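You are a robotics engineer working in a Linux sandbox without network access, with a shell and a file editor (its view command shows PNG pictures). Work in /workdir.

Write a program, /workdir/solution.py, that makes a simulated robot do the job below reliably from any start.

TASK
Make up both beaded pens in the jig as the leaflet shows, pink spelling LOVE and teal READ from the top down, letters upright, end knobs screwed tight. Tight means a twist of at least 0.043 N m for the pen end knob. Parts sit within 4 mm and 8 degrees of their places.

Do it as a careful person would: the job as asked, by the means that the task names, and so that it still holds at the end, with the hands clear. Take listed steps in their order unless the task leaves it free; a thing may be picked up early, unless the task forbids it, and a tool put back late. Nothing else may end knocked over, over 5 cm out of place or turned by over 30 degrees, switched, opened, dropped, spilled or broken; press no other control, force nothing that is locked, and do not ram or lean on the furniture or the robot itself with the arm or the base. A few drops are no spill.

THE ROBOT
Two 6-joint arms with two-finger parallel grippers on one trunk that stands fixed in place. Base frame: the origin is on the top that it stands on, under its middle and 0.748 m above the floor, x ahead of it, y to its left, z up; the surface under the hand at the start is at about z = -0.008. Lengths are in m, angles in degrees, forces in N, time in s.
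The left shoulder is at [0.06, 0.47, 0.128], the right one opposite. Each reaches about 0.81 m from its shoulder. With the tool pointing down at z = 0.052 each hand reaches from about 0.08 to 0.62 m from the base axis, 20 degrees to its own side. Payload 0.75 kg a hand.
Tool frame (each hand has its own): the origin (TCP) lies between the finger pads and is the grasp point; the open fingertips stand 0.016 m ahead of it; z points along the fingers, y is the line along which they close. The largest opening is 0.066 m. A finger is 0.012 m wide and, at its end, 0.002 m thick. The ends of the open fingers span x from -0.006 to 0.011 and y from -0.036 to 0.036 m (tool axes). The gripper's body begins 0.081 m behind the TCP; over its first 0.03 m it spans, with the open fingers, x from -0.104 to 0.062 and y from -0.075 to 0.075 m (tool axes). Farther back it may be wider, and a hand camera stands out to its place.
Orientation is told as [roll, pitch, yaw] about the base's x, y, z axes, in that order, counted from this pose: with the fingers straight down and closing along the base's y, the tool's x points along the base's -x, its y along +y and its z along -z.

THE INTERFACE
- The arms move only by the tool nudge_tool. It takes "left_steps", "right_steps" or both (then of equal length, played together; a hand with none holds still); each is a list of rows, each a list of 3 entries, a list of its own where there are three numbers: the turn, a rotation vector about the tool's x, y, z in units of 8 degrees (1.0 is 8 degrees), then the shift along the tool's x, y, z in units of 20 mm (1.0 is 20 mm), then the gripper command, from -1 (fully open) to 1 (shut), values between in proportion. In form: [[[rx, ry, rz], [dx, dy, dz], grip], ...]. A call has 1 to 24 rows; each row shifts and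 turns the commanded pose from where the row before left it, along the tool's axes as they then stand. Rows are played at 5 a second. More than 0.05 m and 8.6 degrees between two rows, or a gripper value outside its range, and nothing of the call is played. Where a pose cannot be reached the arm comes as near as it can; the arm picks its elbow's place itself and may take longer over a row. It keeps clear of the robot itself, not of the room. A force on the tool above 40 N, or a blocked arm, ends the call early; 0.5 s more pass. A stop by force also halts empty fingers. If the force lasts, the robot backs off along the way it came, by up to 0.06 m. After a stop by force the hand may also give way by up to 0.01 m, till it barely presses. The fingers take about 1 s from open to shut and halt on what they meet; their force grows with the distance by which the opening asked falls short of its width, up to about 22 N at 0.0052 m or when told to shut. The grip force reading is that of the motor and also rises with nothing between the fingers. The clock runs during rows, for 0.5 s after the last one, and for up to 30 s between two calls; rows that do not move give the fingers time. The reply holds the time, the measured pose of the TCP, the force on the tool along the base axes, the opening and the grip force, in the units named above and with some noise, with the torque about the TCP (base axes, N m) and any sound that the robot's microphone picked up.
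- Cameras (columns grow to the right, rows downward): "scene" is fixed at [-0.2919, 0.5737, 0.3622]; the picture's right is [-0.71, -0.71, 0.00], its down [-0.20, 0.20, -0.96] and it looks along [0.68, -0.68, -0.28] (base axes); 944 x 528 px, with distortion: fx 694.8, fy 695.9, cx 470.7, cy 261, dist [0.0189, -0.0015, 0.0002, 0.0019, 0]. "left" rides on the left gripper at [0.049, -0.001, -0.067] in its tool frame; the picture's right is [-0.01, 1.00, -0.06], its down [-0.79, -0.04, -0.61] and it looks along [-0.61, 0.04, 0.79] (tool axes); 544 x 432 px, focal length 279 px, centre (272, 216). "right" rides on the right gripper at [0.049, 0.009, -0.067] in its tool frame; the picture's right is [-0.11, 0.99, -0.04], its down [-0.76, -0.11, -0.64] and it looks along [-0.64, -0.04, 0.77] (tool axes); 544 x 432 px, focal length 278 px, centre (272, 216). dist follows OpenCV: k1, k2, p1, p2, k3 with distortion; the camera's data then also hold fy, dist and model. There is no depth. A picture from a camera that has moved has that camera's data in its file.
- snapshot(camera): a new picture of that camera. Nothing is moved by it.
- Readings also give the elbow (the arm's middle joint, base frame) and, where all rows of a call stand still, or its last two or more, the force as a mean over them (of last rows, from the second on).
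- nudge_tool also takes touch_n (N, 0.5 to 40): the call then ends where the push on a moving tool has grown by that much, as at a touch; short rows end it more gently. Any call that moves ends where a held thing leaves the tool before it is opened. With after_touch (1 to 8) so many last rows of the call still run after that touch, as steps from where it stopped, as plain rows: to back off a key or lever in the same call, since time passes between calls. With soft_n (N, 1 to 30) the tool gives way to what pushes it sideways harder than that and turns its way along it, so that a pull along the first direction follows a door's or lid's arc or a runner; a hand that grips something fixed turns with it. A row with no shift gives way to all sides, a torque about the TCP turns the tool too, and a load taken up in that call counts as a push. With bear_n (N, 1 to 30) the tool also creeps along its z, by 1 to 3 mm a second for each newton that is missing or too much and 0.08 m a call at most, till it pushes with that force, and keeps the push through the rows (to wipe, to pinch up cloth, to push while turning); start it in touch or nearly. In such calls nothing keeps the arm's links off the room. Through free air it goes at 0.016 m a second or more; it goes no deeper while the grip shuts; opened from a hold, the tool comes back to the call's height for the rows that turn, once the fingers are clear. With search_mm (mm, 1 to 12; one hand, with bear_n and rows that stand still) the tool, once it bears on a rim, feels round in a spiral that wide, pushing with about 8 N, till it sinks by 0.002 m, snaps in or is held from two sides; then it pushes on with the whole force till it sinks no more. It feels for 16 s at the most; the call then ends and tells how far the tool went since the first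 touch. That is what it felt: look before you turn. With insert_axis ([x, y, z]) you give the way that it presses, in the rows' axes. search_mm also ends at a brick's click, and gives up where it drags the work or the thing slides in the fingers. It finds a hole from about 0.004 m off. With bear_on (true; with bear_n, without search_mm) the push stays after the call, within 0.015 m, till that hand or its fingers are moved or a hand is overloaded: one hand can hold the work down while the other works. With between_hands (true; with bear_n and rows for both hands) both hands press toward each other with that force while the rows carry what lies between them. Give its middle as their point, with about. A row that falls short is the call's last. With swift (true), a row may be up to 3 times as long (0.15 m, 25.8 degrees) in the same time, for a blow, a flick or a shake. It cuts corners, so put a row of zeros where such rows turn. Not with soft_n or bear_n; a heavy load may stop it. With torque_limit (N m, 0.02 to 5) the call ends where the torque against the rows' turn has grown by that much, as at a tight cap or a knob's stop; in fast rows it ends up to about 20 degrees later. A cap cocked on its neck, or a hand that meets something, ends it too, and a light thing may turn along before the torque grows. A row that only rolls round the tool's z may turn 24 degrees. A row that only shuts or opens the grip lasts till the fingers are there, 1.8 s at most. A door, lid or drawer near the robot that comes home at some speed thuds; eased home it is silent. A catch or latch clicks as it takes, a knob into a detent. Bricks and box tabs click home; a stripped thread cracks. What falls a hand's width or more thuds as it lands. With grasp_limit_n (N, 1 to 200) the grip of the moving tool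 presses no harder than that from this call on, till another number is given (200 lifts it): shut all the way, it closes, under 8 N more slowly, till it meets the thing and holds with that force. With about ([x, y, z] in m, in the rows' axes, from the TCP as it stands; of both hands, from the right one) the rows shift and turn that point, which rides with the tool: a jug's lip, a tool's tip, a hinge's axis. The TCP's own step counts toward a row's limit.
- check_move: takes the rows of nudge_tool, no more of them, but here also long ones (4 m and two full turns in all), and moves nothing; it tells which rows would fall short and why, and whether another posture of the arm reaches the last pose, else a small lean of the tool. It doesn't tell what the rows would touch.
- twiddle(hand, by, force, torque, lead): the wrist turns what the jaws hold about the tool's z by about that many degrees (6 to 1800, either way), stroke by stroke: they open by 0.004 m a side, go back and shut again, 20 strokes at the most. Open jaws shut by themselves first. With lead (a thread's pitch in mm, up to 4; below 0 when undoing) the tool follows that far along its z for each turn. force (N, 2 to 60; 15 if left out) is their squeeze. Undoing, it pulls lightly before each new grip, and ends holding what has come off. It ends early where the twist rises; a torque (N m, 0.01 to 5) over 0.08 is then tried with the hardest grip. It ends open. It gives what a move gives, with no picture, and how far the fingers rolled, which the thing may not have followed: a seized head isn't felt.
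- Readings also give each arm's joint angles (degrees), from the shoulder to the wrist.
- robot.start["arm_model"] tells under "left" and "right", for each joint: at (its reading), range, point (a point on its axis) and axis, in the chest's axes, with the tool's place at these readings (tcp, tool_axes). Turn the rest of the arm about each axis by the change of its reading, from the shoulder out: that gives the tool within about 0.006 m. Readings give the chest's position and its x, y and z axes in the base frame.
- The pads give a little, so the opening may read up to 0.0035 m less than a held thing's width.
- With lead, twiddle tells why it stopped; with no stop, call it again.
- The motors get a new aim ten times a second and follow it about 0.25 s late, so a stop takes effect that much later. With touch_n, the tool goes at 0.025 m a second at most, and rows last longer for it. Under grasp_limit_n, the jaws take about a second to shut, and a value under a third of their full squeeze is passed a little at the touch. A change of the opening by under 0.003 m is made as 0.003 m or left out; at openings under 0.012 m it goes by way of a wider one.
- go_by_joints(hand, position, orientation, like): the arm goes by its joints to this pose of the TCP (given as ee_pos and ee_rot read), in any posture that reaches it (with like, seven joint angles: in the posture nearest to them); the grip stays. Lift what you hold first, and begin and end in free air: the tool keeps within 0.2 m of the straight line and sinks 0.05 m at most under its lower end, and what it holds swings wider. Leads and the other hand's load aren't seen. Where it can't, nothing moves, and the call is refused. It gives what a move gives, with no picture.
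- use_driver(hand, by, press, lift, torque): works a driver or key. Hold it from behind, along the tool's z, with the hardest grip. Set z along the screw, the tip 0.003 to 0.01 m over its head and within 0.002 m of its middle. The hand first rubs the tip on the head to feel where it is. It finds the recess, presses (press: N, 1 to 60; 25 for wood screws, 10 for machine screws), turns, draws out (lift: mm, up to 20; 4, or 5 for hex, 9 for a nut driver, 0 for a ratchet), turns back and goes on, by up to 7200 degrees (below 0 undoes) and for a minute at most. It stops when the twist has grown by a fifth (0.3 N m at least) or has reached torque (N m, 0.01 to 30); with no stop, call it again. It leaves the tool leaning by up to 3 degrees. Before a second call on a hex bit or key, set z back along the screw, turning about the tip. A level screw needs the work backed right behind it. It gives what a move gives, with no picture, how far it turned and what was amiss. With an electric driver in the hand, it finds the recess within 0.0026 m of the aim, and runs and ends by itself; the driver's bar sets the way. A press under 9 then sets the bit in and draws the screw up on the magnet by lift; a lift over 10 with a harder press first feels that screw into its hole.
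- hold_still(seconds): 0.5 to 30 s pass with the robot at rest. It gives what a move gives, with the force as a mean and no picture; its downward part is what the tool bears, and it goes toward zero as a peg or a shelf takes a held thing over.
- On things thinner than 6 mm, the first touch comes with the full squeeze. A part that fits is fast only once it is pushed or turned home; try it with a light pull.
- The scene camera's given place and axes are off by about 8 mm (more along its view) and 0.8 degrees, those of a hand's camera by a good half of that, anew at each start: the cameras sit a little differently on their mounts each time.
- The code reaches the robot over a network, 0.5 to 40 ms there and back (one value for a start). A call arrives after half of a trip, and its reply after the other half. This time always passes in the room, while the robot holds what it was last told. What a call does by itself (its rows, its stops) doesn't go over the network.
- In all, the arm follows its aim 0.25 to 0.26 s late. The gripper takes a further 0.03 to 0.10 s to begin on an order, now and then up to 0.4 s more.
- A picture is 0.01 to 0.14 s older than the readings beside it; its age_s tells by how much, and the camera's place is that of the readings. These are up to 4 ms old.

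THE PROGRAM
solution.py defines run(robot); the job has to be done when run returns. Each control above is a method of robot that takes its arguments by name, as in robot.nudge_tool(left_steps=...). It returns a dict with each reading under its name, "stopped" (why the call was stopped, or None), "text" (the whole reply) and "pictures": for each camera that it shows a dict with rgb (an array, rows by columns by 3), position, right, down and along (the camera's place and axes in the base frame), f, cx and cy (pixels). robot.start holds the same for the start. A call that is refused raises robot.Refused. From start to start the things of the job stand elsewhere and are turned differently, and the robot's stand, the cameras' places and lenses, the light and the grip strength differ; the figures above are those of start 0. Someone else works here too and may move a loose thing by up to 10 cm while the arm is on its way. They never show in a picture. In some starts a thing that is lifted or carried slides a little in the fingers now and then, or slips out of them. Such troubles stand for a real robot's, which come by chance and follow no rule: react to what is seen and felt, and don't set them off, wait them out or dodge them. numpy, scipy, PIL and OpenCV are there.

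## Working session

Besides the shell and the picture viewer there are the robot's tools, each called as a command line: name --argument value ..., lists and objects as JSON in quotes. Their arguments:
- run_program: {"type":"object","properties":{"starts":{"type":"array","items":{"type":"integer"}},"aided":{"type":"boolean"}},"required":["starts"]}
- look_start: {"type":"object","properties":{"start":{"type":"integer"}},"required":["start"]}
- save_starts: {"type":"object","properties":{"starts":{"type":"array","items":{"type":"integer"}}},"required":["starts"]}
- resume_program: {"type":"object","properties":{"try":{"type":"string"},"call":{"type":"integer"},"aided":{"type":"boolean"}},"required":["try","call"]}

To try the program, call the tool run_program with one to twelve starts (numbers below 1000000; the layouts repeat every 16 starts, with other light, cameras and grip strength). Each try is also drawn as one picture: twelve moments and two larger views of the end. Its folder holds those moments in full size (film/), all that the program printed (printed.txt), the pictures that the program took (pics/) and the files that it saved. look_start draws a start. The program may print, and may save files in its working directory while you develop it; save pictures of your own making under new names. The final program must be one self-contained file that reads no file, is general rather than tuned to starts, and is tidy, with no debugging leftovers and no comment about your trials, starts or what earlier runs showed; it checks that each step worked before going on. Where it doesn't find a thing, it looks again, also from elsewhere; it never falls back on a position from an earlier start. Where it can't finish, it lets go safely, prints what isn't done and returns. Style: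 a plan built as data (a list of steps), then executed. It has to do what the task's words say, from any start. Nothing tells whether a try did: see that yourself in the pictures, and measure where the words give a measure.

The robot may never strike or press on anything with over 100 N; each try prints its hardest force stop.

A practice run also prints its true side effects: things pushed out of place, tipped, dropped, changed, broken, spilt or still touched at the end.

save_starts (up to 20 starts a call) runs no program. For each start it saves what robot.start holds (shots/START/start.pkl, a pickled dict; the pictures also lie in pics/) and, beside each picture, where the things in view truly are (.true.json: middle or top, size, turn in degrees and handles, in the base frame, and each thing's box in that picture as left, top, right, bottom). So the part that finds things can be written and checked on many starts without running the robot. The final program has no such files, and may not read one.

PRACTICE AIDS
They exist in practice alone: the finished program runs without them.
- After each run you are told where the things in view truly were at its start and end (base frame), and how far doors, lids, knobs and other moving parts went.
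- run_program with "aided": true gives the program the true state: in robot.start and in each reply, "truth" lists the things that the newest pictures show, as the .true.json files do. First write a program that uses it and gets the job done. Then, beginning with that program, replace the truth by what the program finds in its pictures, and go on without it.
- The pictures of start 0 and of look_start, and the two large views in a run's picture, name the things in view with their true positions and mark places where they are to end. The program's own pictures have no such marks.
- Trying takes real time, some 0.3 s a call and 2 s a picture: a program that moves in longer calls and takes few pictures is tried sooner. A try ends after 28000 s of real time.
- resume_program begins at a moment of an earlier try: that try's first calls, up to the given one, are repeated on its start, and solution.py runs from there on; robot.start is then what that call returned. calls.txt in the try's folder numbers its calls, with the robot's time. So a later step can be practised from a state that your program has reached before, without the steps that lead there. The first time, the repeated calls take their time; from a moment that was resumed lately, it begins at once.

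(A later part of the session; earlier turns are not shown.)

View /workdir/v/a.png

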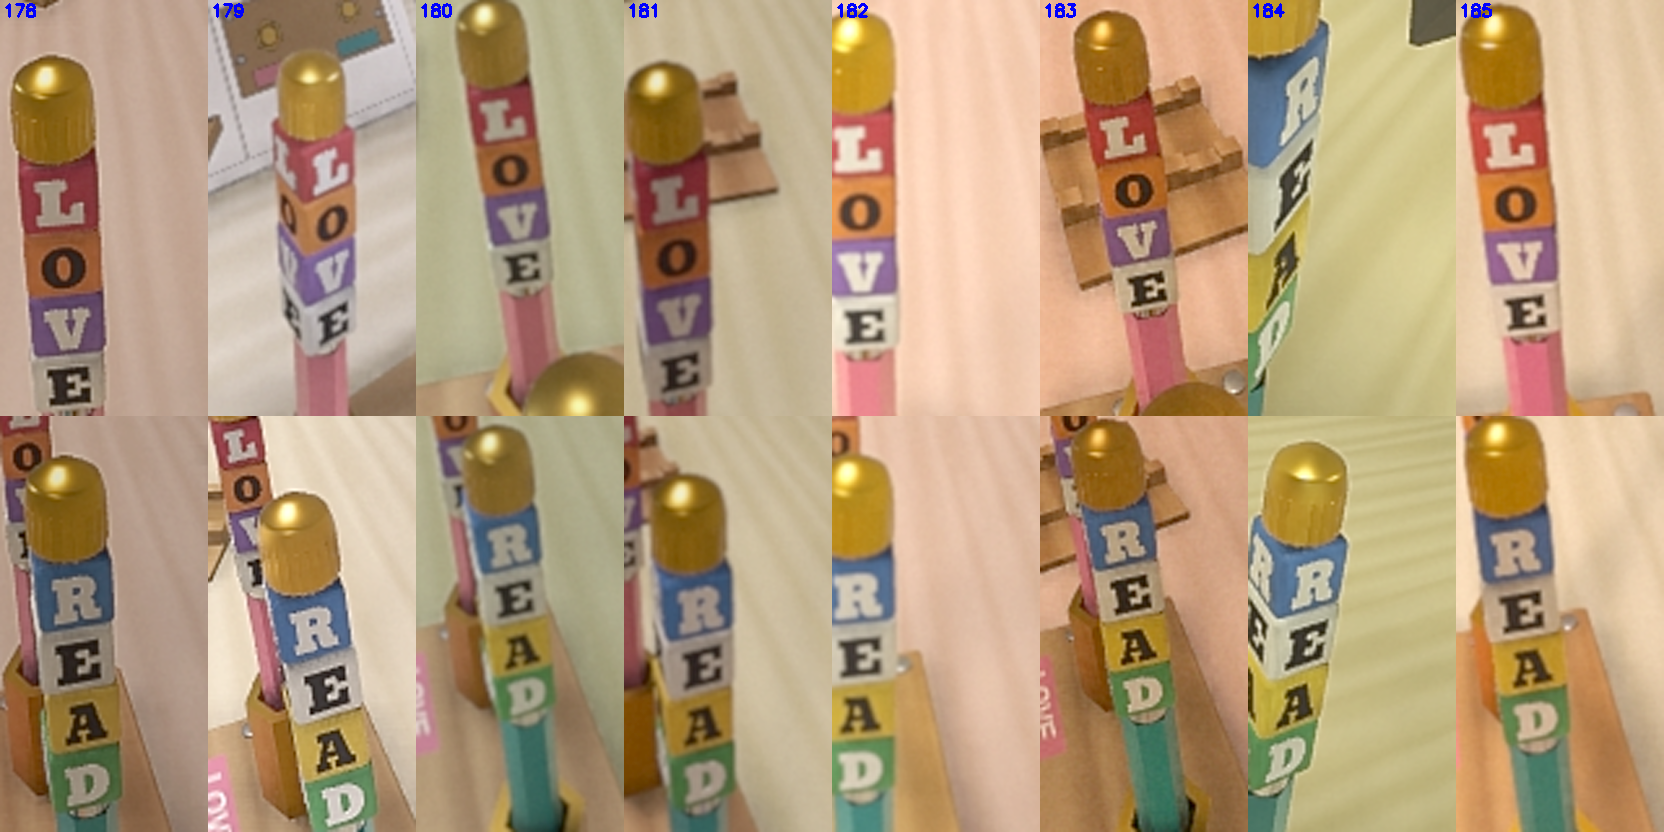

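View /workdir/runs/049_start185/film.png

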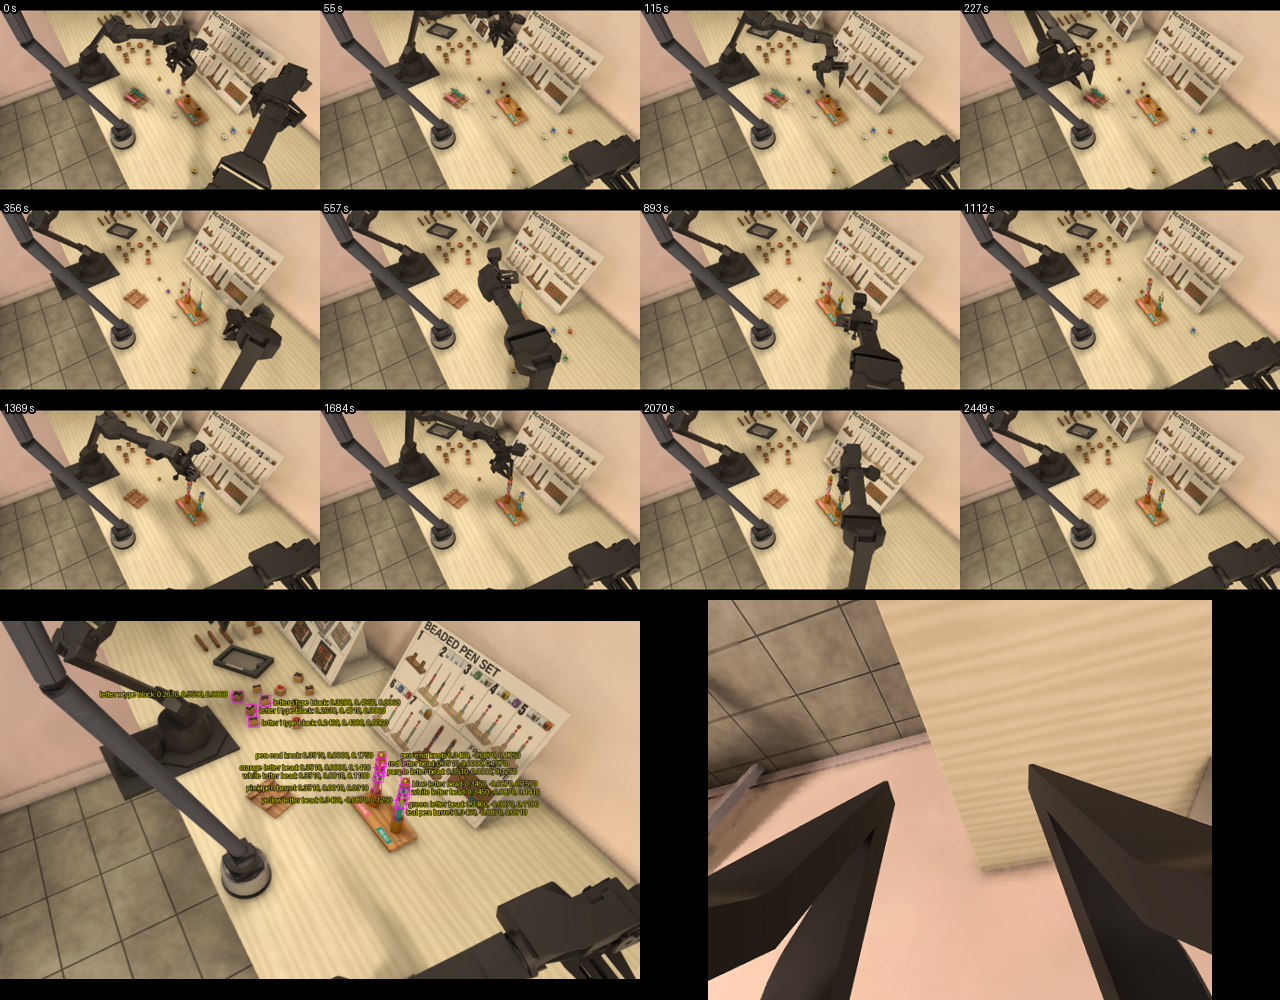

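```bash
cd /workdir && python - <<'E'
import glob,os,cv2,numpy as np
num=lambda f:int(os.path.basename(f).split('_')[0])
rows=[]
for d in ('049_start184','048_start171'):
    F=sorted(glob.glob(f'runs/{d}/pics/*.png'),key=num)[-6:]
    rows.append(np.hstack([cv2.resize(cv2.imread(f)[::-1,::-1][200:432,180:340],None,fx=1.8,fy=1.8,interpolation=cv2.INTER_CUBIC) for f in F]))
cv2.imwrite('v/b.png',np.vstack(rows))
E
grep -n "bears on something" -B22 -A6 src/40_arm.py; head -5 runs/048_start171/calls.txt | cut -c1-300; cat tools/p.py
```

```text
155-        pose = self.pose @ shift(TIPS)
156-        error = pose_error(goal @ shift(TIPS), pose) / slack
157-        jacobian = np.array([pose_error(self.pose_at(self.q + step) @ shift(TIPS), pose)
158-                             for step in 1e-4 * np.eye(6)]).T / 1e-4 / slack[:, None]
159-        choices, band = [], np.ptp(self.play, axis=0)
160-        for frozen in itertools.product((0, 1), repeat=3):
161-            stiff = np.diag(0.7 / DEG + 1e5 * np.r_[frozen, 0, 0, 0])
162-            move = np.linalg.solve(jacobian.T @ jacobian + stiff ** 2, jacobian.T @ error)
163-            reverses = (move * self.lead <= 0) & (abs(move) > 0.02 * DEG)
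164-            doubt = norm(jacobian, axis=0) * 0.15 * band * reverses
165-            choices.append((norm(jacobian @ move - error) ** 2 + doubt @ doubt, move, reverses))
166-        _, move, reverses = min(choices, key=lambda choice: choice[0])
167-        aim = self.q + move
168-        self.follow([aim], 0.008, **options)
169-        band += 0.15 * reverses * np.sign(move) * (aim - self.q)
170-        self.play = PLAY * np.clip(band / np.ptp(PLAY, axis=0), 0.3, 1.8)
171-
172-    def settle(self, goal, across=0.5 * MM, height=1.5 * MM, rounds=8):
173-        """Creeps to a pose till the fingertips are within the tolerances; gives the last view."""
174-        slack = np.r_[across, across, height, np.full(3, 1.0 * DEG)]
175-        for _ in range(rounds):
176-            if self.force[2] > 8:
177:                raise Trouble(f"the {self.hand} hand bears on something")
178-            view = self.look()
179-            error = pose_error(goal @ shift(TIPS), self.pose @ shift(TIPS))
180-            if norm(error[:2]) < across and abs(error[2]) < height and norm(error[3:]) < 1.5 * DEG:
181-                return view
182-            self.correct(goal, slack)
183-        return self.look()
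1 0.0 s snapshot
2 0.1 s snapshot
3 4.4 s nudge_tool
4 8.5 s nudge_tool
5 8.5 s snapshot
# usage: p.py cols scale run from to [step] -> montage of pics by file number (no log needed)
import sys,glob,os,cv2,numpy as np
cols=int(sys.argv[1]);sc=float(sys.argv[2]);d='/workdir/runs/'+sys.argv[3].replace('_','_start');a,b=map(int,sys.argv[4:6]);st=int(sys.argv[6]) if len(sys.argv)>6 else 1
num=lambda f:int(os.path.basename(f).split('_')[0])
T={int(l.split()[0]):l.split()[1] for l in open(d+'/calls.txt') if l.split() and l.split()[0].isdigit()}
ims=[]
for f in [f for f in sorted(glob.glob(d+'/pics/*.png'),key=num) if a<=num(f)<=b][::st]:
    im=cv2.imread(f)[::-1,::-1].copy();im=cv2.resize(im,None,fx=sc,fy=sc,interpolation=cv2.INTER_CUBIC if sc>1 else cv2.INTER_AREA)
    cv2.putText(im,f'{os.path.basename(f)[:-4]} {T.get(num(f))}',(3,14),0,.45,(255,255,0),1);ims.append(im)
while len(ims)%cols: ims.append(ims[0]*0)
cv2.imwrite('/workdir/v/a.png',np.vstack([np.hstack(ims[i:i+cols]) for i in range(0,len(ims),cols)]));print(len(ims))
```

View /workdir/v/b.png

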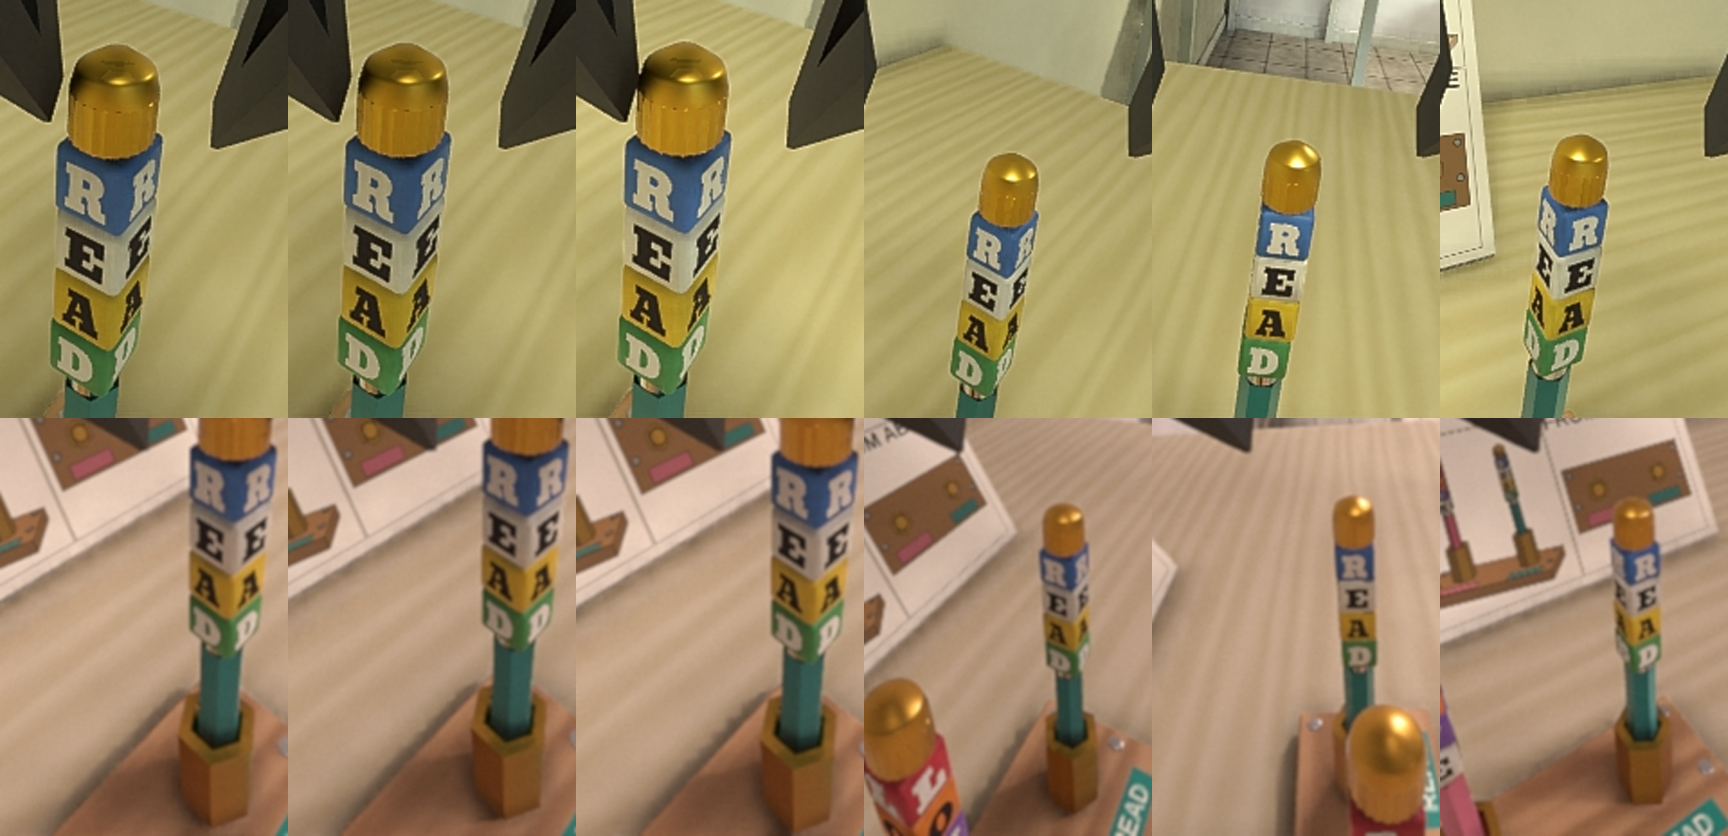

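```bash
cd /workdir && python - <<'E'
import glob,os,cv2,numpy as np
num=lambda f:int(os.path.basename(f).split('_')[0])
F=sorted(glob.glob(f'runs/049_start184/pics/*.png'),key=num)[-22:-10]
ims=[cv2.resize(cv2.imread(f)[::-1,::-1][200:432,180:340],None,fx=1.6,fy=1.6,interpolation=cv2.INTER_CUBIC) for f in F]
cv2.imwrite('v/b.png',np.vstack([np.hstack(ims[:6]),np.hstack(ims[6:])]))
E
python tools/p.py 8 0.4 048_171 1150 1450 2
```

```text
32
```

View /workdir/v/b.png

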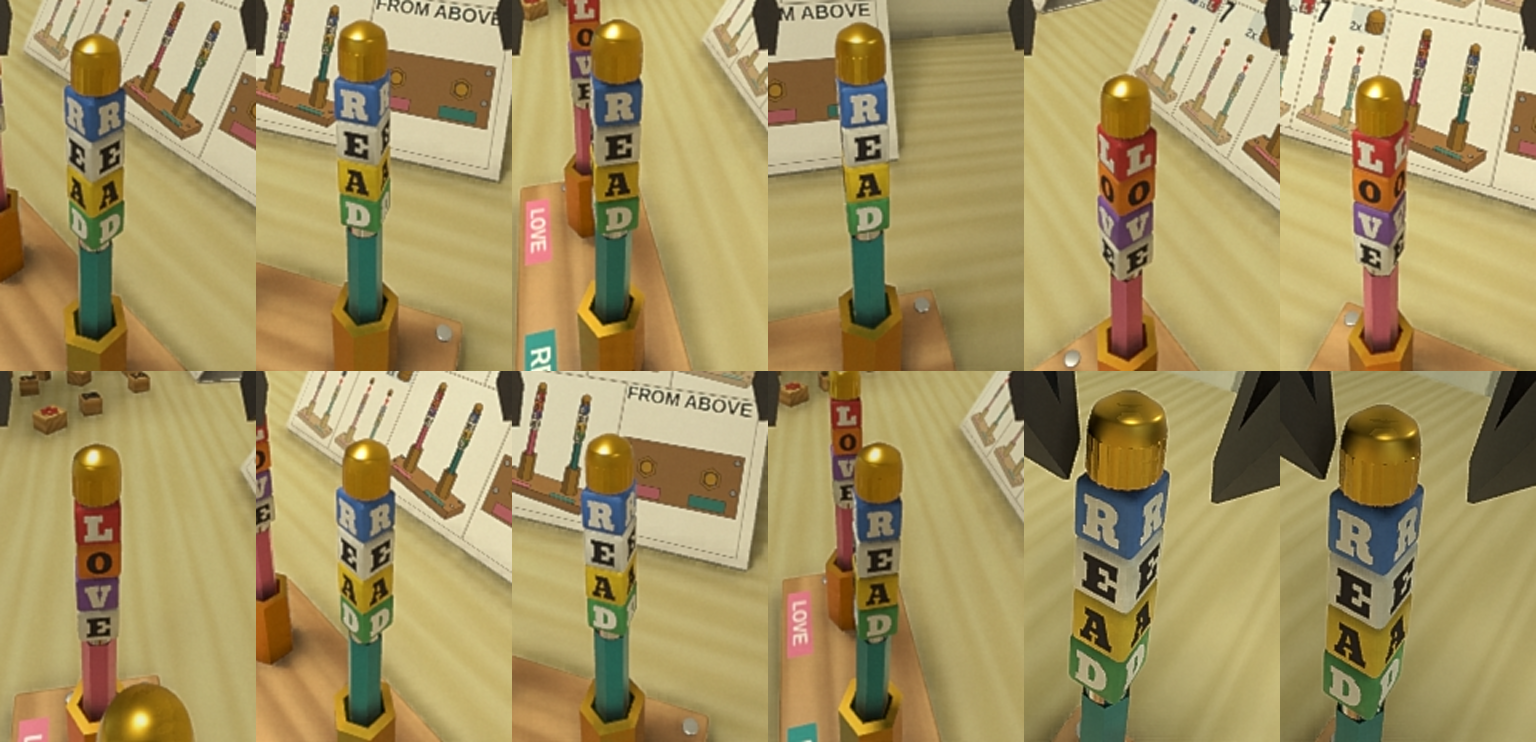

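View /workdir/v/a.png

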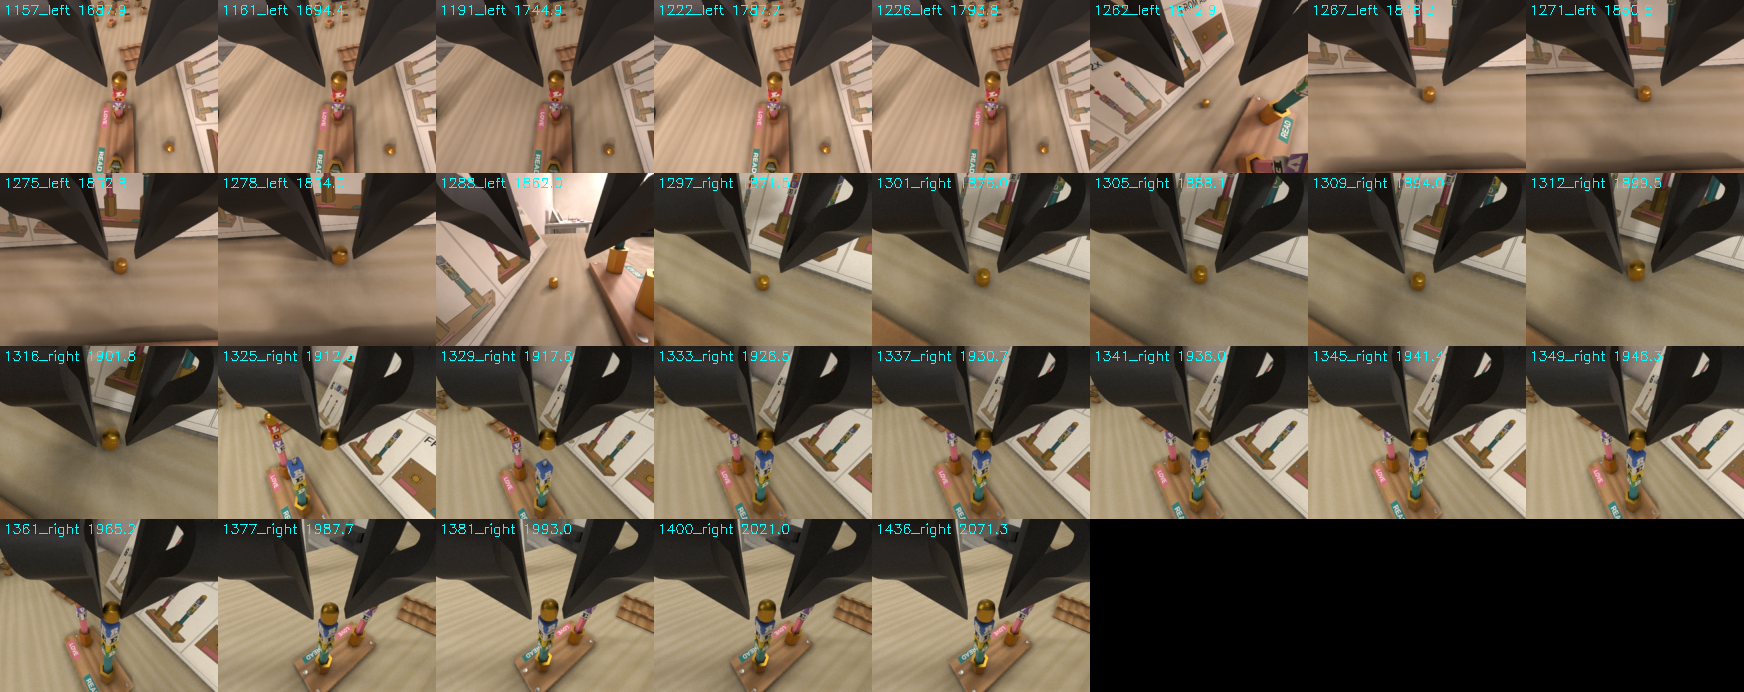

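```bash
cd /workdir && md5sum solution.py runs/048_start170/solution.py runs/049_start185/solution.py; grep -n -i "DBG\|debug\|truth\|trial\|todo\|xxx\|start [0-9]\|earlier\|open(\|pickle\|time.sleep" solution.py; grep -n "print(" solution.py; python - <<'E'
import ast,re
s=open('solution.py').read();t=ast.parse(s)
names=[n.name for n in ast.walk(t) if isinstance(n,(ast.FunctionDef,ast.ClassDef))]
names+=[x.id for n in t.body if isinstance(n,ast.Assign) for tg in n.targets for x in ast.walk(tg) if isinstance(x,ast.Name)]
names+=[(a.asname or a.name) for n in t.body if isinstance(n,(ast.Import,ast.ImportFrom)) for a in n.names]
print('unused:',[n for n in names if len(re.findall(r'\b'+n+r'\b',s))<2])
E
```

```text
377d47861de48b956528fb2cac7c445d  solution.py
377d47861de48b956528fb2cac7c445d  runs/048_start170/solution.py
377d47861de48b956528fb2cac7c445d  runs/049_start185/solution.py
1912:                print(f"{step}: {trouble}")
2232:                print(f"While withdrawing: {trouble}.")
2244:        print(f"Not done: {step}")
unused: []
```

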